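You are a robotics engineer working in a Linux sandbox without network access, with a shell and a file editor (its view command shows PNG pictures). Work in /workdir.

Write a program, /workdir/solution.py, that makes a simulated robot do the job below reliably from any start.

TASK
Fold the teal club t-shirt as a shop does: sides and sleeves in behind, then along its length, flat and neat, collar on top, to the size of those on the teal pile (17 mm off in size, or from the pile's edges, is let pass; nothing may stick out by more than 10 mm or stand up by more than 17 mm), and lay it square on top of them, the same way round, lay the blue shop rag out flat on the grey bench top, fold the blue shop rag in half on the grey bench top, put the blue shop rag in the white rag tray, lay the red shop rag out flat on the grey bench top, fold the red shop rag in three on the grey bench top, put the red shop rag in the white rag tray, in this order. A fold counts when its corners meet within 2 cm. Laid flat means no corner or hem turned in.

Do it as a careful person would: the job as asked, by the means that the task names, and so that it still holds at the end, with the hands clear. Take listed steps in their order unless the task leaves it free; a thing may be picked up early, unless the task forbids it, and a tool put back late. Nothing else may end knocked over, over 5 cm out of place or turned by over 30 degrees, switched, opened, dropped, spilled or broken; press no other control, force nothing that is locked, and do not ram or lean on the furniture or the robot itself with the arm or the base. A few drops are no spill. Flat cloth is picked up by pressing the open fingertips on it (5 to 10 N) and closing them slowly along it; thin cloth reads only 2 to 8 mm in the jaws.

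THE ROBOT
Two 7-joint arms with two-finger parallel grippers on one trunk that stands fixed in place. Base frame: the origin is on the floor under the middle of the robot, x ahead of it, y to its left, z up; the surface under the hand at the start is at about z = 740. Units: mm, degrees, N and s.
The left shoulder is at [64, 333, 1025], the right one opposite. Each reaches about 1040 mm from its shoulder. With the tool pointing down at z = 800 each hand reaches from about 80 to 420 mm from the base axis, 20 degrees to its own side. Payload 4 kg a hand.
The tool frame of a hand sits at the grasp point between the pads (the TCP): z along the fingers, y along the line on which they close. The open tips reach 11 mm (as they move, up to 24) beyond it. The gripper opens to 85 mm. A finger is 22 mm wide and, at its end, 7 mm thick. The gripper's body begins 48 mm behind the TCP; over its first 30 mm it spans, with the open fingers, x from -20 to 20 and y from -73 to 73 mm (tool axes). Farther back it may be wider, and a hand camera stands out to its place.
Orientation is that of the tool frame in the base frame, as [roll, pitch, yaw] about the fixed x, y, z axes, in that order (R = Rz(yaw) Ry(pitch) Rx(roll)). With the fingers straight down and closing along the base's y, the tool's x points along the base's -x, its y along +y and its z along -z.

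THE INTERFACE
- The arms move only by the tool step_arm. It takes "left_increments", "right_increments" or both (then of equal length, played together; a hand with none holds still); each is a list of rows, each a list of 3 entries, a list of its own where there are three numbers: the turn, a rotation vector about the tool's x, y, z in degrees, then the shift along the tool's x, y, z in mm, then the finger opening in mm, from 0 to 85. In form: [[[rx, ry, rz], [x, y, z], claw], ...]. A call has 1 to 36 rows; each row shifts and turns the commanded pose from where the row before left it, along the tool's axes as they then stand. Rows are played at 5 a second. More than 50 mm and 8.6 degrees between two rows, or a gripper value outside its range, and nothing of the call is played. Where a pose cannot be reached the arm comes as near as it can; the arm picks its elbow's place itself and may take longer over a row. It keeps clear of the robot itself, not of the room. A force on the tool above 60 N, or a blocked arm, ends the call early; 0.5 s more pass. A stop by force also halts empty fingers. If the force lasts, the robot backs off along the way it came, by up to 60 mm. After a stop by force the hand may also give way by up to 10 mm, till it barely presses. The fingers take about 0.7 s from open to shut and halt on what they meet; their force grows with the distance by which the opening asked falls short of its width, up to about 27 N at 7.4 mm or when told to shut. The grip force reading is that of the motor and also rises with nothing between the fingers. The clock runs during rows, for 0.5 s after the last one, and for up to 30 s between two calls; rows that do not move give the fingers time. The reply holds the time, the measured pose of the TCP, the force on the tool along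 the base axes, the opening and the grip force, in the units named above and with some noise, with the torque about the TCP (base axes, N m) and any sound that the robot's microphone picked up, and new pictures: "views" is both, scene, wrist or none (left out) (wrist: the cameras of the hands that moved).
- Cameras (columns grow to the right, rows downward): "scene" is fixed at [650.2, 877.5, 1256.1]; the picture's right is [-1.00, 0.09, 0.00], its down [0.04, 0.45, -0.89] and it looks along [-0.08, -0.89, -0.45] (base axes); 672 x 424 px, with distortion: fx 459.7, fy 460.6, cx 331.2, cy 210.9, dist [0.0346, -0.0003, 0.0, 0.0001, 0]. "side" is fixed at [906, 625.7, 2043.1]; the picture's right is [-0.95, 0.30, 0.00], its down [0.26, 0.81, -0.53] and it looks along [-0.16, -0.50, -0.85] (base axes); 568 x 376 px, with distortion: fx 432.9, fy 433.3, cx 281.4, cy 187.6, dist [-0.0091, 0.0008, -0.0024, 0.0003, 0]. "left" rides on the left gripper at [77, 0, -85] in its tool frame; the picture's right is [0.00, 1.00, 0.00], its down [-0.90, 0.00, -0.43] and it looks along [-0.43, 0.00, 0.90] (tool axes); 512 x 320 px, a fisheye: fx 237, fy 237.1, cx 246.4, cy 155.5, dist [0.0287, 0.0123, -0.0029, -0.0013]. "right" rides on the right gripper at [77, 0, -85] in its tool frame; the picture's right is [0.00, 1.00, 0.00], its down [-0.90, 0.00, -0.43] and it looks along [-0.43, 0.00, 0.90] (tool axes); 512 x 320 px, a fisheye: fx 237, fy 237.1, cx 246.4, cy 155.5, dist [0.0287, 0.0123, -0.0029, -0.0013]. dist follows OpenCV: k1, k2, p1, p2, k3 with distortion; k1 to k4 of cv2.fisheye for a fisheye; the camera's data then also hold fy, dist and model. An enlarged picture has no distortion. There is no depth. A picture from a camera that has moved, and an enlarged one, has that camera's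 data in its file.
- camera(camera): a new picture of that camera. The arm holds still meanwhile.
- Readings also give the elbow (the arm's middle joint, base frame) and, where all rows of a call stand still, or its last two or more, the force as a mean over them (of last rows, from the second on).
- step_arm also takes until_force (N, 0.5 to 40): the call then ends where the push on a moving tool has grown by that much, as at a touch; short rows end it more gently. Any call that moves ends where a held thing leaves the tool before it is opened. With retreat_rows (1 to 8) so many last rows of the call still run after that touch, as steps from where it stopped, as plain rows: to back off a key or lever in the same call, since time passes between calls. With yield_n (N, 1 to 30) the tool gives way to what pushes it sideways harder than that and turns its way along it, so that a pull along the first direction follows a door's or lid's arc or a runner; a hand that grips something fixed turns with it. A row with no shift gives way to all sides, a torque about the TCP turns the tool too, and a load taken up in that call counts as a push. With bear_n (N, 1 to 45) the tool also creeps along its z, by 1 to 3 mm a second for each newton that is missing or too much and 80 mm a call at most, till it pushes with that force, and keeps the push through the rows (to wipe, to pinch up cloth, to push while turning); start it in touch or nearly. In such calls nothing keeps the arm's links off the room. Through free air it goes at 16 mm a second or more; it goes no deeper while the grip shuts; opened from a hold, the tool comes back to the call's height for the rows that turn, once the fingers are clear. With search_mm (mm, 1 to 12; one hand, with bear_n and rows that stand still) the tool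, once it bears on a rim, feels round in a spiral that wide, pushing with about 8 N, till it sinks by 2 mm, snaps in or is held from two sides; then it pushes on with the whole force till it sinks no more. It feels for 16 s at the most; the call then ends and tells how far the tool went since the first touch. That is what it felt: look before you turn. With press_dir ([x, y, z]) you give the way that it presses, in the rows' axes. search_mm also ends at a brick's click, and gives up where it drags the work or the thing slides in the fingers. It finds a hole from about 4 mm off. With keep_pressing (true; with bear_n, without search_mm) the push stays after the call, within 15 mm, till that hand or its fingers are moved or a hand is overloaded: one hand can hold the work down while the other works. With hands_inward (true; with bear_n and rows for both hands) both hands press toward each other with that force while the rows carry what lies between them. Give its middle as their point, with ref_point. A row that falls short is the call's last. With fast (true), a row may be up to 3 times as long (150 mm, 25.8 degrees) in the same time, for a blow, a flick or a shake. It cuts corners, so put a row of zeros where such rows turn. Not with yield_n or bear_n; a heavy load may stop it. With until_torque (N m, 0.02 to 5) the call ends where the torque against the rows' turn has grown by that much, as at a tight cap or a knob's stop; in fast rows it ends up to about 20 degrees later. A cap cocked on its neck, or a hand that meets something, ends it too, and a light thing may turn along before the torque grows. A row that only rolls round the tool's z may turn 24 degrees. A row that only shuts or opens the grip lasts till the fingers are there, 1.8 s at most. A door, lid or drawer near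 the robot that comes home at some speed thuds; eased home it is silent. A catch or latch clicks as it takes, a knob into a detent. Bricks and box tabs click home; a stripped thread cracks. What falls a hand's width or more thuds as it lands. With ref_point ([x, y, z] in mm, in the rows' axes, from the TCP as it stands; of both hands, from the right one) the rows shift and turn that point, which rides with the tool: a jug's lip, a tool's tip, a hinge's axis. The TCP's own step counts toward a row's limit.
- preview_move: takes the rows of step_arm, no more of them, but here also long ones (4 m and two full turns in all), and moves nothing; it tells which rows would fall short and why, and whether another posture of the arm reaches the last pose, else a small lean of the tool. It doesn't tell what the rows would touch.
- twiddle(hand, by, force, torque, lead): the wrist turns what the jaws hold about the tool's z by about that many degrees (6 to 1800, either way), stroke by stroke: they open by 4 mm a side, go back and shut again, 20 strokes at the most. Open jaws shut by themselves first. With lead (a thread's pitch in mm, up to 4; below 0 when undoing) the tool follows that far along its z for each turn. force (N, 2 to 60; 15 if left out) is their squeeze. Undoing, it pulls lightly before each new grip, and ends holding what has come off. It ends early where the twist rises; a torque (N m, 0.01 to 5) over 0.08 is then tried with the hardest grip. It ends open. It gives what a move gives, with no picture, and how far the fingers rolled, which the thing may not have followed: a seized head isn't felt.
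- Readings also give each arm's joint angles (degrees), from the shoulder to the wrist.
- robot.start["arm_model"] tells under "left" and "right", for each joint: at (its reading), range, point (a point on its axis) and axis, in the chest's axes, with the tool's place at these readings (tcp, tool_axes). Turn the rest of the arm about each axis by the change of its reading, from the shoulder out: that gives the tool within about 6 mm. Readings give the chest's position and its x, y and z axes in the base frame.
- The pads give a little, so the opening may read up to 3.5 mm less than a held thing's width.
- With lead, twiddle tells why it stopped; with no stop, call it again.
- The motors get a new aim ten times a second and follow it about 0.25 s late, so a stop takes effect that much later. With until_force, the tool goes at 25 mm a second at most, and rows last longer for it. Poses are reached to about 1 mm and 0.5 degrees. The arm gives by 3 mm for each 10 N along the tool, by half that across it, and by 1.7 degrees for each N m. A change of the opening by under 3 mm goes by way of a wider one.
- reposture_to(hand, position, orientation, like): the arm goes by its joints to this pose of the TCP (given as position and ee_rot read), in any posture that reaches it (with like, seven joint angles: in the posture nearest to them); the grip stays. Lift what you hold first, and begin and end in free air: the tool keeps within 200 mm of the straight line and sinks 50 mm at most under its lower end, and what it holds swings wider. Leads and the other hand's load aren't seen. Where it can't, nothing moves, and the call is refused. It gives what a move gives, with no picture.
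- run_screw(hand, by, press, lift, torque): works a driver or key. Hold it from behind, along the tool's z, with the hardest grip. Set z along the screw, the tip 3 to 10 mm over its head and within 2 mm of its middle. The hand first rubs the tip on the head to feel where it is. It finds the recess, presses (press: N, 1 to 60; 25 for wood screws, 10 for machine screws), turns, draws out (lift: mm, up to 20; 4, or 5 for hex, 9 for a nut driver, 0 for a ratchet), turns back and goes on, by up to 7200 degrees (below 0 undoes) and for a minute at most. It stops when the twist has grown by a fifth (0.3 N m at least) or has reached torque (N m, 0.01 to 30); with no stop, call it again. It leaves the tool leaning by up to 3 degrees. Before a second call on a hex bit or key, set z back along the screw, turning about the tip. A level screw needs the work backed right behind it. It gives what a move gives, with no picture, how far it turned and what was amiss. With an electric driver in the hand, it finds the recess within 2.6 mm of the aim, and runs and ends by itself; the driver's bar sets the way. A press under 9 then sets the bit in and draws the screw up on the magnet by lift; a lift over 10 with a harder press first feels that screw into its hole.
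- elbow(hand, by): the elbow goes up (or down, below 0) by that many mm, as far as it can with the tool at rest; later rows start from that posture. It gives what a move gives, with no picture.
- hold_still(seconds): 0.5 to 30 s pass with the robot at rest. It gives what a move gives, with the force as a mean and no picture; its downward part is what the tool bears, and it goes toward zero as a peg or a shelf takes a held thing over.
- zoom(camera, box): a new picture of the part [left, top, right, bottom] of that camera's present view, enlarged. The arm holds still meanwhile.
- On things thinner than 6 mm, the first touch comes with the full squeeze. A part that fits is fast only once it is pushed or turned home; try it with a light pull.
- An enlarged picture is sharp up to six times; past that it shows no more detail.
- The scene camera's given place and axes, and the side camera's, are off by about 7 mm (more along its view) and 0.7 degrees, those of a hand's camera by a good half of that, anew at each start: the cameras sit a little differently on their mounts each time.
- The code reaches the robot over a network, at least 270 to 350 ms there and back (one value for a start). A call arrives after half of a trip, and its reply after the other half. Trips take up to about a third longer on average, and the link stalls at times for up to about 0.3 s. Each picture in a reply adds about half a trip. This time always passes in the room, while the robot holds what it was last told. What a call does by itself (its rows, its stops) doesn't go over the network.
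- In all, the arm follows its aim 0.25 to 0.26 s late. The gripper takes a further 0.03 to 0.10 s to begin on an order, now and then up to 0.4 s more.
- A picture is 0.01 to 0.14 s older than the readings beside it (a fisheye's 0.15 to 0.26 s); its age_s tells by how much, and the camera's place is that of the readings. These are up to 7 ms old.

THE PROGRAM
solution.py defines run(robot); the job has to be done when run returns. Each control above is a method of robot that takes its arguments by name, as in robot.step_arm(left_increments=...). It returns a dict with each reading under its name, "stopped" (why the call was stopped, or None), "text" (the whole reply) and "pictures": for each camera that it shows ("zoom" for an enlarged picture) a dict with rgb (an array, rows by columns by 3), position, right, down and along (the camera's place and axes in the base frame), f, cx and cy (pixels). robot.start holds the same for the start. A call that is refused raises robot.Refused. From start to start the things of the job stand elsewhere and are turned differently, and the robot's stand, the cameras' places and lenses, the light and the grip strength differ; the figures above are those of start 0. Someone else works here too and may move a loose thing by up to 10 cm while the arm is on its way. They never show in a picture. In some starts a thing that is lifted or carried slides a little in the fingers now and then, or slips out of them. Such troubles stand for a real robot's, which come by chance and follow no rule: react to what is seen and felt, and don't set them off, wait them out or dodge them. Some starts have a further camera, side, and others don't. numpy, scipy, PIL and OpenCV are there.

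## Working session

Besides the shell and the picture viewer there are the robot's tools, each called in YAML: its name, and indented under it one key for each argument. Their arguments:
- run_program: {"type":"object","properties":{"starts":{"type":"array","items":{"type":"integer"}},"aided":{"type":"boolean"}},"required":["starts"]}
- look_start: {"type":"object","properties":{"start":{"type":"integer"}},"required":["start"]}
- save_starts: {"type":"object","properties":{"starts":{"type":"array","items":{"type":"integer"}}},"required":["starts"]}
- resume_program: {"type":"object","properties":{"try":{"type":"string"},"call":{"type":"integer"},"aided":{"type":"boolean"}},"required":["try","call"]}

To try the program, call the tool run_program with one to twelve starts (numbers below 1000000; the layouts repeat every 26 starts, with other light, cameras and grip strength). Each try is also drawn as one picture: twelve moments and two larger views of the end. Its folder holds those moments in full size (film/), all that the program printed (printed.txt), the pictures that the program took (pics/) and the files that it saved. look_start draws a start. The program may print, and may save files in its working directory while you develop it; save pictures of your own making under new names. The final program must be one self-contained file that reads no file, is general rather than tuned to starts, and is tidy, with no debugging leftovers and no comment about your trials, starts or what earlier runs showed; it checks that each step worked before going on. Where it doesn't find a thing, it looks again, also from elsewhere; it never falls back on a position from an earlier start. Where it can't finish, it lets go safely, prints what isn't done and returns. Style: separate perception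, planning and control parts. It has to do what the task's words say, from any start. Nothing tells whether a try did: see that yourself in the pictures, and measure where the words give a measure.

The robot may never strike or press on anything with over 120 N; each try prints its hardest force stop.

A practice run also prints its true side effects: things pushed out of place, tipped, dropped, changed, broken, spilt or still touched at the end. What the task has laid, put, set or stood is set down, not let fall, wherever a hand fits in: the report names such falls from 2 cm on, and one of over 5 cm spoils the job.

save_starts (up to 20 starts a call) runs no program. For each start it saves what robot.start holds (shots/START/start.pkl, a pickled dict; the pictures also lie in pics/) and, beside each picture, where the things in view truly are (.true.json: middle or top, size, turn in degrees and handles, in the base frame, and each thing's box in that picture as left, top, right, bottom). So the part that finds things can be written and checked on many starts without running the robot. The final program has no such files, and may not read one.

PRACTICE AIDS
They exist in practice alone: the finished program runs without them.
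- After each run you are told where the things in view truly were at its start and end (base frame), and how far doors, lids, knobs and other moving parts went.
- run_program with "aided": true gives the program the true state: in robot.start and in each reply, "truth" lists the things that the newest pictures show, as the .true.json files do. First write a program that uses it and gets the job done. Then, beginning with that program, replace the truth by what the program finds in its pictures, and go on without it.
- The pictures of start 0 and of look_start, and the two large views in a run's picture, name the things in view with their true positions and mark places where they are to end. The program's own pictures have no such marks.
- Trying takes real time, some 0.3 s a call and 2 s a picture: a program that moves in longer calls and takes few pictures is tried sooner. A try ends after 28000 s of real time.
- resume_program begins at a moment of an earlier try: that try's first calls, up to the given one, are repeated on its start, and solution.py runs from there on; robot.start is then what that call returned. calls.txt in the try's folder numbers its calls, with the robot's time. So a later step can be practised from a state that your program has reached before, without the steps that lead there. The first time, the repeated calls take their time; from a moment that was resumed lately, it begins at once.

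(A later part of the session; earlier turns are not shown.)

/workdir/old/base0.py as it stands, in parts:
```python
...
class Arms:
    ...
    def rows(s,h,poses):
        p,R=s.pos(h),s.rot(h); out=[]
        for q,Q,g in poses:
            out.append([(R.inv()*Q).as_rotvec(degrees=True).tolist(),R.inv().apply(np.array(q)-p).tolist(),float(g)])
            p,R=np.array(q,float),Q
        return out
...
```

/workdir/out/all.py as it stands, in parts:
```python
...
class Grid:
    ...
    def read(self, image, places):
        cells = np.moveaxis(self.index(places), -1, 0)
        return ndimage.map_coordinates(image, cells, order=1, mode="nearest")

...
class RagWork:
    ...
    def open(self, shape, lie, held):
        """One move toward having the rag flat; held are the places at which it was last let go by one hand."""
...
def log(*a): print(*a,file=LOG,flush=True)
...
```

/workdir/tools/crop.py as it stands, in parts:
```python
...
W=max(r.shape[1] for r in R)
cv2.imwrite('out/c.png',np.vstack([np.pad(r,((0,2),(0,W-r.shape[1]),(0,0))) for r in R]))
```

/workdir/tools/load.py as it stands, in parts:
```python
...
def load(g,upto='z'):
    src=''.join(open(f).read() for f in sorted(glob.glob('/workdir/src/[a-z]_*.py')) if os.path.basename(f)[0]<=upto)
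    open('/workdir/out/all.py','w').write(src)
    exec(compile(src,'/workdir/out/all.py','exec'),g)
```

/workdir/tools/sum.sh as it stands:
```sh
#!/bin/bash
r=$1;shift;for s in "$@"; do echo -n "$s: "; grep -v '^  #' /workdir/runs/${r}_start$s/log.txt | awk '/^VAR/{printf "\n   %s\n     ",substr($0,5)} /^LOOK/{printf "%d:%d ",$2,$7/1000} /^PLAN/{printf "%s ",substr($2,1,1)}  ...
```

run_program:
  starts: [0,1,2,3,5,7,8,9,11,14,15,19]
  aided: true

```text
start 0: the program ran to its end; ended at 277 s after 91 calls; force stops 0; side effects: none; picture: runs/020_start0/film.png
truly, at the start (base frame, mm): teal club t-shirt middle [408.0, 25.0, 772.0], its own corners (two of the hem, then the upper outer ends) [[396.0, 103.0, 741.0], [411.0, 32.0, 741.0], [314.0, -33.0, 741.0], [479.0, 86.0, 741.0]], the middle of its top edge [393.0, -61.0, 745.0], 21% lying open; blue shop rag middle [627.0, 401.0, 756.0], its own corners [[677.0, 325.0, 741.0], [665.0, 438.0, 741.0], [523.0, 416.0, 741.0], [551.0, 303.0, 741.0]], 31% lying open; grey bench top top [610.0, -10.0, 740.0], turned -90.0 degrees; white rag tray top [341.0, -432.0, 744.0], turned -89.0 degrees; red shop rag middle [587.0, -444.0, 761.0], its own corners [[574.0, -444.0, 741.0], [520.0, -406.0, 761.0], [517.0, -448.0, 768.0], [705.0, -503.0, 752.0]], 22% lying open; white rag tray middle [341.0, -432.0, 754.0], turned -89.0 degrees
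truly, at the end (base frame, mm): teal club t-shirt middle [815.0, -13.0, 753.0], its own corners (two of the hem, then the upper outer ends) [[880.0, -9.0, 743.0], [705.0, -103.0, 741.0], [809.0, -126.0, 741.0], [863.0, 228.0, 747.0]], the middle of its top edge [824.0, -20.0, 751.0], 40% lying open; blue shop rag middle [591.0, 9.0, 743.0], its own corners [[642.0, -182.0, 752.0], [467.0, 7.0, 751.0], [646.0, 206.0, 749.0], [491.0, -12.0, 741.0]], 51% lying open; grey bench top top [610.0, -10.0, 740.0], turned -90.0 degrees; white rag tray top [341.0, -432.0, 744.0], turned -89.0 degrees; red shop rag middle [587.0, -444.0, 761.0], its own corners [[574.0, -444.0, 741.0], [520.0, -406.0, 761.0], [517.0, -448.0, 768.0], [705.0, -503.0, 752.0]], 22% lying open; white rag tray middle [341.0, -432.0, 754.0], turned -89.0 degrees

start 1: the program ran to its end; ended at 263 s after 90 calls; force stops 0; side effects: none; picture: runs/020_start1/film.png
truly, at the start (base frame, mm): teal club t-shirt middle [425.0, 122.0, 772.0], its own corners (two of the hem, then the upper outer ends) [[420.0, 201.0, 741.0], [429.0, 129.0, 741.0], [327.0, 72.0, 741.0], [502.0, 178.0, 741.0]], the middle of its top edge [403.0, 38.0, 745.0], 20% lying open; blue shop rag middle [637.0, 501.0, 773.0], its own corners [[694.0, 435.0, 766.0], [668.0, 539.0, 741.0], [542.0, 518.0, 782.0], [592.0, 403.0, 742.0]], 32% lying open; grey bench top top [610.0, 90.0, 740.0], turned -90.0 degrees; white rag tray top [335.0, -296.0, 744.0], turned -86.0 degrees; red shop rag middle [587.0, -344.0, 761.0], its own corners [[575.0, -344.0, 741.0], [520.0, -306.0, 761.0], [517.0, -348.0, 768.0], [706.0, -402.0, 752.0]], 22% lying open; white rag tray middle [335.0, -296.0, 754.0],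 turned -86.0 degrees
truly, at the end (base frame, mm): teal club t-shirt middle [818.0, 12.0, 754.0], its own corners (two of the hem, then the upper outer ends) [[897.0, -23.0, 745.0], [723.0, -34.0, 741.0], [817.0, -160.0, 749.0], [854.0, 251.0, 744.0]], the middle of its top edge [803.0, 6.0, 759.0], 38% lying open; blue shop rag middle [637.0, 501.0, 773.0], its own corners [[694.0, 435.0, 766.0], [668.0, 539.0, 741.0], [542.0, 518.0, 782.0], [592.0, 403.0, 742.0]], 32% lying open; grey bench top top [610.0, 90.0, 740.0], turned -90.0 degrees; white rag tray top [335.0, -296.0, 744.0], turned -86.0 degrees; red shop rag middle [510.0, 42.0, 748.0], its own corners [[548.0, 2.0, 741.0], [471.0, 209.0, 750.0], [534.0, 32.0, 741.0], [537.0, -130.0, 747.0]], 55% lying open; white rag tray middle [335.0, -296.0, 754.0], turned -86.0 degrees

start 2: the program ran to its end; ended at 289 s after 105 calls; force stops 0; side effects: none; picture: runs/020_start2/film.png
truly, at the start (base frame, mm): teal club t-shirt middle [433.0, 114.0, 772.0], its own corners (two of the hem, then the upper outer ends) [[422.0, 192.0, 741.0], [436.0, 121.0, 741.0], [338.0, 57.0, 741.0], [505.0, 174.0, 741.0]], the middle of its top edge [417.0, 28.0, 745.0], 20% lying open; blue shop rag middle [627.0, 501.0, 756.0], its own corners [[677.0, 425.0, 741.0], [665.0, 538.0, 741.0], [523.0, 516.0, 741.0], [551.0, 403.0, 741.0]], 31% lying open; grey bench top top [610.0, 90.0, 740.0], turned -90.0 degrees; white rag tray top [324.0, -340.0, 744.0], turned -93.0 degrees; red shop rag middle [587.0, -344.0, 761.0], its own corners [[574.0, -344.0, 741.0], [520.0, -306.0, 761.0], [517.0, -348.0, 768.0], [705.0, -403.0, 752.0]], 22% lying open; white rag tray middle [324.0, -340.0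, 754.0], turned -93.0 degrees
truly, at the end (base frame, mm): teal club t-shirt middle [814.0, -4.0, 752.0], its own corners (two of the hem, then the upper outer ends) [[897.0, -45.0, 743.0], [733.0, -31.0, 742.0], [802.0, -124.0, 741.0], [858.0, 232.0, 748.0]], the middle of its top edge [799.0, -12.0, 753.0], 37% lying open; blue shop rag middle [761.0, -41.0, 780.0], its own corners [[712.0, 38.0, 746.0], [739.0, -32.0, 771.0], [735.0, -127.0, 768.0], [756.0, -125.0, 773.0]], 22% lying open; grey bench top top [610.0, 90.0, 740.0], turned -90.0 degrees; white rag tray top [324.0, -340.0, 744.0], turned -93.0 degrees; red shop rag middle [587.0, -344.0, 761.0], its own corners [[574.0, -344.0, 741.0], [520.0, -306.0, 761.0], [517.0, -348.0, 768.0], [705.0, -403.0, 752.0]], 22% lying open; white rag tray middle [324.0, -340.0, 754.0], turned -93.0 degrees

start 3: the program ran to its end; ended at 290 s after 95 calls; force stops 0; side effects: none; picture: runs/020_start3/film.png
truly, at the start (base frame, mm): teal club t-shirt middle [436.0, 49.0, 772.0], its own corners (two of the hem, then the upper outer ends) [[433.0, 128.0, 741.0], [440.0, 56.0, 741.0], [337.0, 1.0, 741.0], [514.0, 102.0, 741.0]], the middle of its top edge [412.0, -35.0, 745.0], 20% lying open; blue shop rag middle [634.0, 394.0, 762.0], its own corners [[681.0, 325.0, 743.0], [665.0, 438.0, 741.0], [538.0, 431.0, 794.0], [563.0, 297.0, 741.0]], 27% lying open; grey bench top top [610.0, -10.0, 740.0], turned -90.0 degrees; white rag tray top [334.0, -434.0, 744.0], turned -95.0 degrees; red shop rag middle [587.0, -444.0, 761.0], its own corners [[574.0, -444.0, 741.0], [520.0, -406.0, 761.0], [517.0, -448.0, 768.0], [705.0, -503.0, 752.0]], 22% lying open; white rag tray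 middle [334.0, -434.0, 754.0], turned -95.0 degrees
truly, at the end (base frame, mm): teal club t-shirt middle [818.0, 11.0, 752.0], its own corners (two of the hem, then the upper outer ends) [[913.0, -26.0, 747.0], [693.0, -46.0, 741.0], [838.0, -156.0, 742.0], [849.0, 256.0, 746.0]], the middle of its top edge [802.0, 10.0, 751.0], 40% lying open; blue shop rag middle [634.0, 394.0, 762.0], its own corners [[681.0, 325.0, 743.0], [665.0, 438.0, 741.0], [538.0, 431.0, 794.0], [563.0, 297.0, 741.0]], 27% lying open; grey bench top top [610.0, -10.0, 740.0], turned -90.0 degrees; white rag tray top [334.0, -434.0, 744.0], turned -95.0 degrees; red shop rag middle [462.0, -20.0, 746.0], its own corners [[381.0, -103.0, 744.0], [378.0, 151.0, 757.0], [368.0, -115.0, 744.0], [633.0, -92.0, 766.0]], 48% lying open; white rag tray middle [334.0, -434.0, 754.0], turned -95.0 degrees

start 5: the program ran to its end; ended at 368 s after 114 calls; force stops 0; side effects: none; picture: runs/020_start5/film.png
truly, at the start (base frame, mm): teal club t-shirt middle [407.0, 43.0, 772.0], its own corners (two of the hem, then the upper outer ends) [[400.0, 122.0, 741.0], [411.0, 50.0, 741.0], [310.0, -9.0, 741.0], [483.0, 100.0, 741.0]], the middle of its top edge [387.0, -41.0, 745.0], 21% lying open; blue shop rag middle [629.0, 398.0, 758.0], its own corners [[679.0, 325.0, 741.0], [665.0, 438.0, 741.0], [529.0, 420.0, 758.0], [556.0, 297.0, 741.0]], 29% lying open; grey bench top top [610.0, -10.0, 740.0], turned -90.0 degrees; white rag tray top [321.0, -431.0, 744.0], turned -89.0 degrees; red shop rag middle [587.0, -444.0, 761.0], its own corners [[574.0, -444.0, 741.0], [520.0, -406.0, 761.0], [517.0, -448.0, 768.0], [705.0, -503.0, 752.0]], 22% lying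 open; white rag tray middle [321.0, -431.0, 754.0], turned -89.0 degrees
truly, at the end (base frame, mm): teal club t-shirt middle [812.0, -2.0, 753.0], its own corners (two of the hem, then the upper outer ends) [[883.0, -13.0, 742.0], [688.0, -80.0, 741.0], [839.0, -95.0, 745.0], [846.0, 241.0, 743.0]], the middle of its top edge [816.0, -5.0, 751.0], 43% lying open; blue shop rag middle [335.0, -436.0, 752.0], its own corners [[305.0, -563.0, 745.0], [290.0, -366.0, 745.0], [240.0, -311.0, 750.0], [287.0, -545.0, 765.0]], 44% lying open; grey bench top top [610.0, -10.0, 740.0], turned -90.0 degrees; white rag tray top [322.0, -431.0, 744.0], turned -89.0 degrees; red shop rag middle [587.0, -444.0, 761.0], its own corners [[574.0, -444.0, 741.0], [520.0, -406.0, 761.0], [517.0, -448.0, 768.0], [705.0, -503.0, 752.0]], 22% lying open; white rag tray middle [322.0, -431.0, 754.0], turned -89.0 degrees; folded club t-shirt middle [407.0, 396.0, 771.0], turned -95.0 degrees; folded club t-shirt middle [417.0, 394.0, 750.0], turned -98.0 degrees

start 7: the program ran to its end; ended at 276 s after 94 calls; force stops 0; side effects: none; picture: runs/020_start7/film.png
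truly, at the start (base frame, mm): teal club t-shirt middle [444.0, 90.0, 772.0], its own corners (two of the hem, then the upper outer ends) [[439.0, 169.0, 741.0], [448.0, 97.0, 741.0], [346.0, 40.0, 741.0], [521.0, 146.0, 741.0]], the middle of its top edge [423.0, 6.0, 745.0], 20% lying open; blue shop rag middle [627.0, 451.0, 756.0], its own corners [[677.0, 375.0, 741.0], [665.0, 488.0, 741.0], [523.0, 466.0, 741.0], [551.0, 353.0, 741.0]], 31% lying open; grey bench top top [610.0, 40.0, 740.0], turned -90.0 degrees; white rag tray top [320.0, -361.0, 744.0], turned -90.0 degrees; red shop rag middle [587.0, -394.0, 761.0], its own corners [[574.0, -394.0, 741.0], [520.0, -356.0, 761.0], [517.0, -398.0, 768.0], [705.0, -453.0, 752.0]], 22% lying open; white rag tray middle [320.0, -361.0, 754.0], turned -90.0 degrees
truly, at the end (base frame, mm): teal club t-shirt middle [817.0, -16.0, 753.0], its own corners (two of the hem, then the upper outer ends) [[916.0, -52.0, 742.0], [722.0, -51.0, 742.0], [818.0, -144.0, 741.0], [845.0, 219.0, 745.0]], the middle of its top edge [810.0, -19.0, 759.0], 40% lying open; blue shop rag middle [627.0, 451.0, 756.0], its own corners [[677.0, 375.0, 741.0], [665.0, 488.0, 741.0], [523.0, 466.0, 741.0], [551.0, 353.0, 741.0]], 31% lying open; grey bench top top [610.0, 40.0, 740.0], turned -90.0 degrees; white rag tray top [320.0, -361.0, 744.0], turned -90.0 degrees; red shop rag middle [521.0, 46.0, 756.0], its own corners [[564.0, 17.0, 741.0], [591.0, 220.0, 752.0], [567.0, 49.0, 741.0], [491.0, -123.0, 750.0]], 36% lying open; white rag tray middle [320.0, -361.0, 754.0], turned -90.0 degrees

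start 8: the program ran to its end; ended at 323 s after 102 calls; force stops 0; side effects: none; picture: runs/020_start8/film.png
truly, at the start (base frame, mm): teal club t-shirt middle [430.0, 137.0, 772.0], its own corners (two of the hem, then the upper outer ends) [[428.0, 216.0, 741.0], [434.0, 144.0, 741.0], [330.0, 91.0, 741.0], [509.0, 189.0, 741.0]], the middle of its top edge [405.0, 54.0, 745.0], 21% lying open; blue shop rag middle [636.0, 497.0, 765.0], its own corners [[679.0, 426.0, 741.0], [665.0, 538.0, 741.0], [529.0, 528.0, 786.0], [575.0, 391.0, 750.0]], 27% lying open; grey bench top top [610.0, 90.0, 740.0], turned -90.0 degrees; white rag tray top [328.0, -214.0, 744.0], turned 87.0 degrees; red shop rag middle [587.0, -344.0, 761.0], its own corners [[575.0, -344.0, 741.0], [520.0, -306.0, 761.0], [517.0, -348.0, 768.0], [706.0, -402.0, 752.0]], 22% lying open; white rag tray middle [328.0, -214.0, 754.0], turned 87.0 degrees
truly, at the end (base frame, mm): teal club t-shirt middle [817.0, 67.0, 755.0], its own corners (two of the hem, then the upper outer ends) [[824.0, 116.0, 741.0], [750.0, -144.0, 742.0], [805.0, -96.0, 741.0], [861.0, 273.0, 748.0]], the middle of its top edge [881.0, 42.0, 742.0], 38% lying open; blue shop rag middle [356.0, -220.0, 748.0], its own corners [[307.0, -354.0, 745.0], [322.0, -87.0, 745.0], [298.0, -77.0, 749.0], [286.0, -350.0, 745.0]], 41% lying open; grey bench top top [610.0, 90.0, 740.0], turned -90.0 degrees; white rag tray top [327.0, -218.0, 744.0], turned 87.0 degrees; red shop rag middle [587.0, -344.0, 761.0], its own corners [[575.0, -344.0, 741.0], [520.0, -306.0, 761.0], [517.0, -348.0, 768.0], [706.0, -402.0, 752.0]], 22% lying open; white rag tray middle [327.0, -218.0, 754.0],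 turned 87.0 degrees; folded club t-shirt middle [465.0, 477.0, 771.0], turned -90.0 degrees; folded club t-shirt middle [476.0, 479.0, 750.0], turned -93.0 degrees

start 9: the program ran to its end; ended at 251 s after 91 calls; force stops 0; side effects: none; picture: runs/020_start9/film.png
truly, at the start (base frame, mm): teal club t-shirt middle [431.0, 111.0, 772.0], its own corners (two of the hem, then the upper outer ends) [[419.0, 189.0, 741.0], [434.0, 118.0, 741.0], [336.0, 54.0, 741.0], [503.0, 172.0, 741.0]], the middle of its top edge [415.0, 26.0, 745.0], 21% lying open; blue shop rag middle [627.0, 501.0, 756.0], its own corners [[677.0, 425.0, 741.0], [665.0, 538.0, 741.0], [523.0, 516.0, 741.0], [551.0, 403.0, 741.0]], 31% lying open; grey bench top top [610.0, 90.0, 740.0], turned -90.0 degrees; white rag tray top [327.0, -319.0, 744.0], turned -90.0 degrees; red shop rag middle [587.0, -344.0, 761.0], its own corners [[575.0, -344.0, 741.0], [520.0, -306.0, 761.0], [517.0, -348.0, 768.0], [706.0, -402.0, 752.0]], 22% lying open; white rag tray middle [327.0, -319.0, 754.0], turned -90.0 degrees
truly, at the end (base frame, mm): teal club t-shirt middle [816.0, 8.0, 753.0], its own corners (two of the hem, then the upper outer ends) [[910.0, -21.0, 747.0], [714.0, -39.0, 742.0], [837.0, -68.0, 741.0], [847.0, 239.0, 745.0]], the middle of its top edge [808.0, 0.0, 753.0], 40% lying open; blue shop rag middle [627.0, 501.0, 756.0], its own corners [[677.0, 425.0, 741.0], [665.0, 538.0, 741.0], [523.0, 516.0, 741.0], [551.0, 403.0, 741.0]], 31% lying open; grey bench top top [610.0, 90.0, 740.0], turned -90.0 degrees; white rag tray top [327.0, -319.0, 744.0], turned -90.0 degrees; red shop rag middle [552.0, 28.0, 747.0], its own corners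 [[668.0, -111.0, 753.0], [643.0, 121.0, 741.0], [521.0, 92.0, 742.0], [404.0, -63.0, 741.0]], 70% lying open; white rag tray middle [327.0, -319.0, 754.0], turned -90.0 degrees

start 11: the program ran to its end; ended at 293 s after 86 calls; force stops 0; side effects: none; picture: runs/020_start11/film.png
truly, at the start (base frame, mm): teal club t-shirt middle [435.0, 107.0, 772.0], its own corners (two of the hem, then the upper outer ends) [[425.0, 185.0, 741.0], [438.0, 114.0, 741.0], [339.0, 51.0, 741.0], [508.0, 167.0, 741.0]], the middle of its top edge [418.0, 22.0, 745.0], 20% lying open; blue shop rag middle [630.0, 498.0, 758.0], its own corners [[680.0, 426.0, 741.0], [665.0, 538.0, 741.0], [529.0, 522.0, 776.0], [560.0, 395.0, 741.0]], 30% lying open; grey bench top top [610.0, 90.0, 740.0], turned -90.0 degrees; white rag tray top [333.0, -304.0, 744.0], turned -87.0 degrees; red shop rag middle [587.0, -344.0, 761.0], its own corners [[575.0, -344.0, 741.0], [520.0, -306.0, 761.0], [517.0, -348.0, 768.0], [706.0, -402.0, 752.0]], 22% lying open; white rag tray middle [333.0, -304.0, 754.0], turned -87.0 degrees
truly, at the end (base frame, mm): teal club t-shirt middle [811.0, 10.0, 752.0], its own corners (two of the hem, then the upper outer ends) [[907.0, -12.0, 742.0], [723.0, -63.0, 742.0], [806.0, -118.0, 744.0], [845.0, 250.0, 750.0]], the middle of its top edge [802.0, 7.0, 750.0], 39% lying open; blue shop rag middle [508.0, 90.0, 752.0], its own corners [[544.0, -30.0, 752.0], [533.0, 213.0, 752.0], [476.0, 122.0, 741.0], [555.0, -35.0, 765.0]], 39% lying open; grey bench top top [610.0, 90.0, 740.0], turned -90.0 degrees; white rag tray top [333.0, -304.0, 744.0], turned -87.0 degrees; red shop rag middle [587.0, -344.0, 761.0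], its own corners [[575.0, -344.0, 741.0], [520.0, -306.0, 761.0], [517.0, -348.0, 768.0], [706.0, -402.0, 752.0]], 22% lying open; white rag tray middle [333.0, -304.0, 754.0], turned -87.0 degrees

start 14: the program ran to its end; ended at 348 s after 112 calls; force stops 0; side effects: none; picture: runs/020_start14/film.png
truly, at the start (base frame, mm): teal club t-shirt middle [459.0, 107.0, 772.0], its own corners (two of the hem, then the upper outer ends) [[455.0, 186.0, 741.0], [463.0, 114.0, 741.0], [361.0, 58.0, 741.0], [536.0, 162.0, 741.0]], the middle of its top edge [437.0, 23.0, 745.0], 21% lying open; blue shop rag middle [632.0, 497.0, 758.0], its own corners [[680.0, 425.0, 742.0], [664.0, 538.0, 741.0], [535.0, 525.0, 776.0], [551.0, 403.0, 741.0]], 29% lying open; grey bench top top [610.0, 90.0, 740.0], turned -90.0 degrees; white rag tray top [413.0, -166.0, 744.0], turned 15.0 degrees; red shop rag middle [587.0, -344.0, 761.0], its own corners [[575.0, -344.0, 741.0], [520.0, -306.0, 761.0], [517.0, -348.0, 768.0], [706.0, -402.0, 752.0]], 22% lying open; white rag tray middle [413.0, -166.0, 754.0], turned 15.0 degrees
truly, at the end (base frame, mm): teal club t-shirt middle [822.0, -3.0, 754.0], its own corners (two of the hem, then the upper outer ends) [[917.0, -47.0, 742.0], [702.0, -6.0, 747.0], [818.0, -121.0, 748.0], [851.0, 224.0, 750.0]], the middle of its top edge [800.0, -7.0, 772.0], 38% lying open; blue shop rag middle [632.0, 496.0, 757.0], its own corners [[680.0, 425.0, 742.0], [664.0, 538.0, 741.0], [535.0, 525.0, 775.0], [552.0, 402.0, 741.0]], 29% lying open; grey bench top top [610.0, 90.0, 740.0], turned -90.0 degrees; white rag tray top [413.0, -166.0, 744.0], turned 15.0 degrees; red shop rag middle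 [425.0, -193.0, 757.0], its own corners [[418.0, -125.0, 751.0], [276.0, -161.0, 745.0], [399.0, -173.0, 745.0], [528.0, -166.0, 751.0]], 38% lying open; white rag tray middle [413.0, -166.0, 754.0], turned 15.0 degrees; folded club t-shirt middle [421.0, 488.0, 771.0], turned -90.0 degrees; folded club t-shirt middle [431.0, 491.0, 750.0], turned -92.0 degrees

start 15: the program ran to its end; ended at 287 s after 97 calls; force stops 0; side effects: none; picture: runs/020_start15/film.png
truly, at the start (base frame, mm): teal club t-shirt middle [393.0, 112.0, 772.0], its own corners (two of the hem, then the upper outer ends) [[373.0, 189.0, 741.0], [395.0, 119.0, 741.0], [306.0, 44.0, 741.0], [457.0, 181.0, 741.0]], the middle of its top edge [387.0, 25.0, 745.0], 20% lying open; blue shop rag middle [639.0, 495.0, 767.0], its own corners [[680.0, 426.0, 743.0], [665.0, 538.0, 741.0], [528.0, 517.0, 782.0], [576.0, 401.0, 743.0]], 26% lying open; grey bench top top [610.0, 90.0, 740.0], turned -90.0 degrees; white rag tray top [343.0, -280.0, 744.0], turned -90.0 degrees; red shop rag middle [587.0, -344.0, 761.0], its own corners [[575.0, -344.0, 741.0], [520.0, -306.0, 761.0], [517.0, -348.0, 768.0], [706.0, -402.0, 752.0]], 22% lying open; white rag tray middle [343.0, -280.0, 754.0], turned -90.0 degrees
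truly, at the end (base frame, mm): teal club t-shirt middle [807.0, 5.0, 753.0], its own corners (two of the hem, then the upper outer ends) [[869.0, -15.0, 744.0], [700.0, -68.0, 741.0], [818.0, -165.0, 741.0], [849.0, 246.0, 742.0]], the middle of its top edge [806.0, 5.0, 756.0], 42% lying open; blue shop rag middle [457.0, 97.0, 747.0], its own corners [[365.0, 197.0, 746.0], [376.0, -63.0, 743.0], [362.0, 167.0, 741.0], [600.0, 145.0, 755.0]], 47% lying open; grey bench top top [610.0, 90.0, 740.0], turned -90.0 degrees; white rag tray top [343.0, -280.0, 744.0], turned -90.0 degrees; red shop rag middle [587.0, -344.0, 761.0], its own corners [[575.0, -344.0, 741.0], [520.0, -306.0, 761.0], [517.0, -348.0, 768.0], [706.0, -402.0, 752.0]], 22% lying open; white rag tray middle [343.0, -280.0, 754.0], turned -90.0 degrees

start 19: the program ran to its end; ended at 284 s after 97 calls; force stops 0; side effects: none; picture: runs/020_start19/film.png
truly, at the start (base frame, mm): teal club t-shirt middle [409.0, 120.0, 772.0], its own corners (two of the hem, then the upper outer ends) [[398.0, 198.0, 741.0], [412.0, 127.0, 741.0], [314.0, 63.0, 741.0], [481.0, 180.0, 741.0]], the middle of its top edge [392.0, 34.0, 745.0], 21% lying open; blue shop rag middle [630.0, 498.0, 758.0], its own corners [[679.0, 425.0, 742.0], [665.0, 538.0, 741.0], [531.0, 528.0, 759.0], [562.0, 396.0, 741.0]], 29% lying open; grey bench top top [610.0, 90.0, 740.0], turned -90.0 degrees; white rag tray top [340.0, -200.0, 744.0], turned -91.0 degrees; red shop rag middle [587.0, -344.0, 761.0], its own corners [[574.0, -344.0, 741.0], [520.0, -306.0, 761.0], [517.0, -348.0, 768.0], [705.0, -403.0, 752.0]], 22% lying open; white rag tray middle [340.0, -200.0, 754.0],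 turned -91.0 degrees
truly, at the end (base frame, mm): teal club t-shirt middle [812.0, 13.0, 754.0], its own corners (two of the hem, then the upper outer ends) [[880.0, -6.0, 742.0], [713.0, -30.0, 742.0], [811.0, -112.0, 741.0], [848.0, 241.0, 742.0]], the middle of its top edge [804.0, 9.0, 761.0], 39% lying open; blue shop rag middle [630.0, 498.0, 758.0], its own corners [[679.0, 425.0, 742.0], [665.0, 538.0, 741.0], [531.0, 528.0, 759.0], [562.0, 396.0, 741.0]], 29% lying open; grey bench top top [610.0, 90.0, 740.0], turned -90.0 degrees; white rag tray top [340.0, -200.0, 744.0], turned -91.0 degrees; red shop rag middle [551.0, 0.0, 750.0], its own corners [[552.0, 70.0, 744.0], [486.0, 171.0, 741.0], [575.0, -14.0, 741.0], [601.0, -169.0, 754.0]], 54% lying open; folded club t-shirt middle [406.0, 483.0, 771.0], turned -107.0 degrees; folded club t-shirt middle [416.0, 484.0, 750.0], turned -109.0 degrees; white rag tray middle [340.0, -200.0, 754.0], turned -91.0 degrees
```

```bash
cd /workdir; tools/sum.sh 020 0 1 2 3 5 7 8 9 11 14 15 19; cat > tools/rows.py <<'EOF'
import sys,pickle,cv2,glob,numpy as np
# rows.py run scale first[:last] starts...
run,sc=sys.argv[1],float(sys.argv[2]);a,*b=sys.argv[3].split(':');R=[]
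for s in sys.argv[4:]:
    ims=[]
    for f in sorted(glob.glob(f'runs/{run}_start{s}/s*.pkl'))[slice(int(a)-(int(a)>0),int(b[0]) if b else None)]:
        d=pickle.load(open(f,'rb'));im=cv2.imdecode(d['colours'],1)
        im=cv2.resize(im[55:-55,55:-55],None,fx=sc,fy=sc,interpolation=cv2.INTER_AREA if sc<1 else cv2.INTER_CUBIC);im=np.clip(im*1.25,0,255).astype(np.uint8)
        t=d['truth'];cv2.putText(im,s+':'+f.split('/s')[-1][:-4]+(' h%d'%(t['top_z']-740) if t else ''),(2,12),0,0.45,(0,255,255),1);ims.append(im)
    if ims: H=max(i.shape[0] for i in ims);R.append(np.hstack([np.pad(i,((0,H-i.shape[0]),(0,2),(0,0))) for i in ims]))
W=max(r.shape[1] for r in R)
cv2.imwrite('out/c.png',np.vstack([np.pad(r,((0,2),(0,W-r.shape[1]),(0,0))) for r in R]))
EOF
python3 tools/rows.py 020 0.6 4 0 1 2 3 5 7 8 9 11 14 15 19
```

```text
0: 1:30 d 2:61 
   blue {'hem': 'along', 'c': 28, 'inset': 12} {'zb': 12} {} side 1
     3:22 d 4:26 d ![the fingers are empty] 5:19 d 6:22 d 7:29 l 8:35 l + 9:46 l ![the blue rag does not come to lie flat] 10:36 
1: 1:30 d 2:55 
   red {'hem': 'along', 'c': 28, 'inset': 12} {'zb': 12} {} side 1
     3:17 d 4:37 l 5:35 l 6:64 l 7:34 l 8:47 d 9:31 d ![the red rag does not come to lie flat] 10:41 
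2: 1:30 d 2:55 
   blue {'hem': 'behind'} {'zb': 24} {} side -1
     3:22 d 4:36 d 5:43 l + 6:54 l ![the fingers are empty] 7:45 d 8:32 l 9:36 l ![the fingers are empty] ![the blue rag does not come to lie flat] 10:16 
3: 1:30 d 2:59 
   red {'hem': 'behind'} {'zb': 24} {} side -1
     3:16 d 4:30 d 5:36 d 6:34 l + 7:32 d 8:33 l 9:34 l ![the red rag does not come to lie flat] 10:35 
5: 1:30 d 2:65 
   blue {'hem': 'behind', 'tin': 24, 'tw': 38} {'zb': 12} {'cw': 52, 'cd': 42, 'wipe': 30, 'wrel': 30} side 1
     3:22 d 4:32 d + 5:34 d ![the fingers are empty] 6:21 d 7:28 d 8:29 l 9:41 l ![the blue rag does not come to lie flat] 10:72 f 11:35 p 12:32 
7: 1:30 d 2:59 
   red {'hem': 'behind', 'tin': 24, 'tw': 38} {'zb': 12} {'cw': 52, 'cd': 42, 'wipe': 30, 'wrel': 30} side 1
     3:16 d 4:36 l ![the fingers are empty] 5:18 d + 6:33 l + 7:34 l 8:34 l 9:32 d ![the red rag does not come to lie flat] 10:27 
8: 1:30 d 2:58 
   blue {'hem': 'along', 'c': 28, 'inset': 12} {'zb': 24} {'cw': 52, 'cd': 42, 'wipe': 30, 'wrel': 30} side -1
     3:22 d 4:31 d ![the fingers are empty] 5:20 d 6:31 d 7:42 l 8:33 l 9:56 l ![the blue rag does not come to lie flat] 10:72 f 11:38 p 12:29 
9: 1:30 d 2:60 
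   red {'hem': 'along', 'c': 28, 'inset': 12} {'zb': 24} {'cw': 52, 'cd': 42, 'wipe': 30, 'wrel': 30} side -1
     3:17 d 4:40 l ![the fingers are empty] 5:25 d 6:34 l 7:34 l 8:34 l 9:33 l ![the red rag does not come to lie flat] 10:53 
11: 1:30 d 2:59 
   blue {'hem': 'behind'} {'zb': 12} {'flip': False, 'cpleat': True, 'tlean': 0} side 1
     3:22 d 4:21 d 5:28 d 6:29 d 7:22 d 8:28 d 9:36 d ![the blue rag does not come to lie flat] 10:28 
14: 1:30 d 2:57 
   red {'hem': 'behind'} {'zb': 12} {'flip': False, 'cpleat': True, 'tlean': 0} side 1
     3:17 d 4:33 l + 5:33 l 6:32 d 7:35 l 8:60 l 9:61 l ![the red rag does not come to lie flat] 10:68 f 11:31 p 12:26 
15: 1:30 d 2:63 
   blue {'hem': 'behind', 'tin': 24, 'tw': 38} {'zb': 24} {'flip': False, 'cpleat': True, 'tlean': 0} side -1
     3:21 d 4:28 d + 5:37 l ![the fingers are empty] 6:24 d 7:38 l 8:34 l 9:34 l ![the blue rag does not come to lie flat] 10:34 
19: 1:30 d 2:58 
   red {'hem': 'behind', 'tin': 24, 'tw': 38} {'zb': 24} {'flip': False, 'cpleat': True, 'tlean': 0} side -1
     3:16 d 4:35 l + 5:32 d 6:40 l 7:61 l + 8:54 l + 9:34 d ![the red rag does not come to lie flat] 10:41 
```

View /workdir/out/c.png

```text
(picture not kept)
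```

```bash
cd /workdir; python3 - <<'EOF'
import re,glob
for s in (0,1,2,3,5,7,8,9,11,14,15,19):
    L=open(f'runs/020_start{s}/log.txt').read().split('\n');out=[];cur=None
    for i,l in enumerate(L):
        if l.startswith('LOOK'):
            if cur and int(l.split()[1])>3: print(s,cur,'->',int(l.split()[6])//1000)
            cur='%s:%d '%(l.split()[1],int(l.split()[6])//1000)
        elif l.startswith('PLAN'): cur+=l.split()[1][0]+' '
        elif l.startswith('SPAN'): cur+='span %.0f/%.0f '%tuple(map(float,l.split()[1:]))
        elif l.startswith('  #') and cur:
            w=[float(x) for x in re.findall(r' w([-\d.]+) g',l)]
            if w and min(w)<15: cur+=str(w).replace(' ','')+('*' if 'left the tool' in l else '')+('!' if 'stopped' in l and 'changed' not in l and 'left the tool' not in l else '')+' '
EOF
grep -A8 "LOOK 4" runs/020_start8/log.txt | cut -c1-260
```

```text
0 3:22 d [8.3] [4.5] [4.7]  -> 26
0 4:26 d [1.4] [0.5]*  -> 19
0 5:19 d [6.6] [2.7]  -> 22
0 6:22 d [2.9] [2.9] [2.9]  -> 29
0 7:29 l [2.9,2.7] [2.9,2.7] [2.9,2.7] span 309/332 [2.9,2.7]  -> 35
0 8:35 l [1.8,0.0] [0.0]* [2.9] [1.8,2.9] [1.8,2.9] span 162/185 [1.8,2.9]  -> 46
0 9:46 l [2.5,7.5] [2.5,3.0] [2.5,3.0] span 312/337 [2.5,3.0]  -> 36
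1 3:17 d [1.8] [1.8] [1.8]  -> 37
1 4:37 l [2.2,2.3] [2.2,2.3] [2.2,2.3] span 305/333 [2.2,2.3]  -> 35
1 5:35 l [2.3,2.7] [2.3,2.7] [2.3,2.7] span 163/162 [2.3,2.7]  -> 64
1 6:64 l [2.0,1.9] [2.0,1.9] [2.0,1.9] span 317/336 [2.0,1.9]  -> 34
1 7:34 l [6.7,2.2] [3.4,2.2] [3.4,2.2] span 142/128 [3.4,2.2]  -> 47
1 8:47 d [8.4] [3.7] [3.7]  -> 31
1 9:31 d [2.0] [2.0] [2.0]  -> 41
2 3:22 d [8.9] [2.3] [2.3]  -> 36
2 4:36 d [1.8] [1.8] [1.8]  -> 43
2 5:43 l [10.5,0.4] [0.4] [2.6] [9.4,2.6] [9.4,2.6] span 184/216 [9.4,2.6]  -> 54
2 6:54 l [2.2,2.2] [2.2,1.2] [2.2,0.8] span 199/224 [2.2,0.2]* [2.2]  -> 45
2 7:45 d [3.8] [3.8] [3.8]  -> 32
2 8:32 l [6.2,2.5] [3.6,2.5] [3.6,2.5] span 293/315 [3.6,2.5]  -> 36
2 9:36 l [1.8,2.5] [1.3,2.5] [0.0,2.5] [2.5]  -> 16
3 3:16 d [10.4] [2.5] [2.5]  -> 30
3 4:30 d [1.9] [1.6] [1.6]  -> 36
3 5:36 d [2.2] [2.2] [2.2]  -> 34
3 6:34 l [3.0,0.1] [0.1] [2.6] [3.0,2.6] [3.0,2.6] span 282/309 [3.0,2.6]  -> 32
3 7:32 d [2.0] [2.0] [2.0]  -> 33
3 8:33 l [2.2,1.8] [2.2,1.8] [2.2,1.8] span 308/331 [2.2,1.8]  -> 34
3 9:34 l [8.0,4.4] [8.5,4.4] [9.1,4.4] span 194/202 [8.2,4.4]  -> 35
5 3:22 d [3.1] [2.6] [2.6]  -> 32
5 4:32 d [0.0] [0.0] [2.4] [2.4] [2.4]  -> 34
5 5:34 d [1.7] [0.2]*  -> 21
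5 6:21 d [7.7] [2.5]  -> 28
5 7:28 d [6.2] [2.8] [2.8]  -> 29
5 8:29 l [6.5,2.6] [2.4,2.6] [2.4,2.6] span 286/313 [2.4,2.6]  -> 41
5 9:41 l [2.5,2.3] [2.5,1.6] [2.5,1.6] span 197/195 [2.5,1.6]  -> 72
5 10:72 f [2.0,2.5] [2.0,2.5]  -> 35
5 11:35 p [5.2,7.8] [2.8,4.9] [2.8,4.9]  -> 32
7 3:16 d [1.7] [1.7] [1.7]  -> 36
7 4:36 l [2.0,1.5] [2.0,0.2]* [2.0]  -> 18
7 5:18 d [0.0] [0.0] [2.3] [2.3] [2.3]  -> 33
7 6:33 l [0.1,1.5] [0.1] [2.5] [2.5,0.8] [2.5,0.8] span 298/347 [2.5,0.8]  -> 34
7 7:34 l [2.0,4.3] [2.0,3.8] [2.0,3.8] span 200/205 [2.0,3.8]  -> 34
7 8:34 l [1.8,4.4] [1.8,3.3] [1.8,3.3] span 203/205 [1.8,3.3]  -> 32
7 9:32 d [1.4] [1.4]  -> 27
8 3:22 d [7.4] [2.3] [2.3]  -> 31
8 4:31 d [1.7] [0.2]*  -> 20
8 5:20 d [8.2] [2.5]  -> 31
8 6:31 d [3.8] [3.3] [3.3]  -> 42
8 7:42 l [2.5,3.3] [2.5,3.3] [2.5,3.3] span 325/352 [2.5,3.3]  -> 33
8 8:33 l [2.3,14.2] [2.1,14.2] [2.1,14.2] span 177/195 [2.1,13.4]  -> 56
8 9:56 l [2.5,6.3] [2.5,2.2] [2.5,2.2] span 169/165 [2.5,2.2]  -> 72
8 10:72 f [7.0,2.7] [2.7,2.7]  -> 38
8 11:38 p [2.7,3.6] [2.4,2.9] [2.4,2.9]  -> 29
9 3:17 d [7.6] [2.4] [2.4]  -> 40
9 4:40 l [2.4,1.7] [2.4,0.9] [2.4,0.9] span 300/336 [2.4,0.0]  -> 25
9 5:25 d [10.3] [10.3] [10.3]  -> 34
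9 6:34 l [2.4,1.9] [2.4,1.9] [2.4,1.9] span 292/322 [2.4,1.9]  -> 34
9 7:34 l [4.4,3.1] [2.4,3.1] [2.4,3.1] span 176/179 [2.4,3.1]  -> 34
9 8:34 l [2.8,2.9] [2.6,2.9] [2.6,2.9] span 163/168 [2.6,2.9]  -> 33
9 9:33 l [4.2,2.1] [2.5,2.1] [2.5,2.1] span 145/148 [2.5,2.1]  -> 53
11 3:22 d [3.2] [3.2] [3.2]  -> 21
11 4:21 d [7.2] [2.0] [2.0]  -> 28
11 5:28 d [3.0] [2.5] [2.5]  -> 29
11 6:29 d [3.1] [2.9] [2.9]  -> 22
11 7:22 d [8.4] [2.1] [2.7]  -> 28
11 8:28 d [4.1] [4.1] [4.1]  -> 36
11 9:36 d [2.7] [2.7] [2.7]  -> 28
14 3:17 d [1.8] [1.8] [1.8]  -> 33
14 4:33 l [0.2,1.8] [0.2] [2.8] [2.8,1.8] [2.8,1.8] span 297/321 [2.8,1.8]  -> 33
14 5:33 l [6.7,3.5] [6.4,3.5] [6.4,3.5] span 168/164 [6.4,3.5]  -> 32
14 6:32 d [2.4] [2.4]  -> 35
14 7:35 l [2.0,2.5] [2.0,2.5] [2.0,2.5] span 192/196 [2.0,2.5]  -> 60
14 8:60 l [1.7,2.5] [1.7,2.5] [1.7,2.5] span 189/191 [1.7,2.5]  -> 61
14 9:61 l [2.7,1.6] [2.7,1.1] [2.7,1.1] span 192/190 [2.7,0.6]  -> 68
14 10:68 f [2.6,7.2] [2.6,2.5]  -> 31
14 11:31 p [8.2,2.1] [1.6,2.1] [1.6,2.1]  -> 26
15 3:21 d [5.0] [3.3] [3.3]  -> 28
15 4:28 d [0.0] [0.0]* [2.3] [1.7] [1.7]  -> 37
15 5:37 l [1.2,9.7] [1.2,3.1] [0.0,3.1] [3.1]  -> 24
15 6:24 d [1.9] [1.9] [1.9]  -> 38
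15 7:38 l [2.2,2.3] [1.4,2.3] [1.4,2.3] span 308/338 [1.4,2.3]  -> 34
15 8:34 l [3.8,2.5] [3.8,2.5] [3.8,2.5] span 209/202 [3.8,2.5]  -> 34
15 9:34 l [3.1,2.3] [3.1,2.3] [3.1,2.3] span 197/204 [3.1,2.3]  -> 34
19 3:16 d [12.5] [2.2] [2.2]  -> 35
19 4:35 l [0.1,2.1] [0.1] [2.5] [2.5,2.1] [2.5,2.1] span 303/339 [2.5,2.1]  -> 32
19 5:32 d [2.1] [2.1] [2.1]  -> 40
19 6:40 l [2.1,4.8] [2.1,2.8] [2.1,2.8] span 163/164 [2.1,2.8]  -> 61
19 7:61 l [2.4,0.1] [0.1] [2.3] [2.4,2.3] [2.4,2.3] span 186/191 [2.4,2.3]  -> 54
19 8:54 l [0.0,6.6] [0.0] [4.4] [2.3,3.1] [2.3,3.1] span 290/332 [2.3,3.1]  -> 34
19 9:34 d [12.2] [3.4] [3.4]  -> 41
LOOK 4 blue t 90.7 area 31641 views 2 [[505.0, 18.0, 743.0], [541.0, -141.0, 741.0], [600.0, -9.0, 756.0], [556.0, 78.0, 747.0]] None open 0.42 top 770.0
FIT flat 0.514 creased 0.738 False
FLAWS [[573.0, 56.0], [610.0, -124.0], [543.0, -192.0], [421.0, -30.0]] [174.7 183.9  95.7 202.4] [np.float64(1.95), np.float64(1.68), np.float64(1.73), np.float64(1.13)]
PLAN draw the blue rag out #32 l [554.  76.] [262.  -0.  -0.] -> [ 540. -160.] [90.  0.  0.]
  #33 step_arm 15  t 96.5 l [550  47 771] F[ 0.5 -0.1  0. ] w42.0 g0.0 r [ 390 -379 1081] F[0.  0.3 0.2] w85.2 g0.0
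  #34 step_arm 11 {'bear_n': 7} t 100.5 l [551  47 766] F[0.6 0.4 6.8] w1.7 g13.0
  #35 step_arm 36  t 106.9 l [ 540  209 1158] F[0.6 1.4 0.3] w0.2 g5.4 stopped in row 28 (left hand): the held thing left the tool; the commanded pose is now the measured one
TROUBLE the fingers are empty
  #36 step_arm 4  t 108.9 l [ 540  208 1202] F[ 1.   0.2 -0.1] w34.2 g0.0
```

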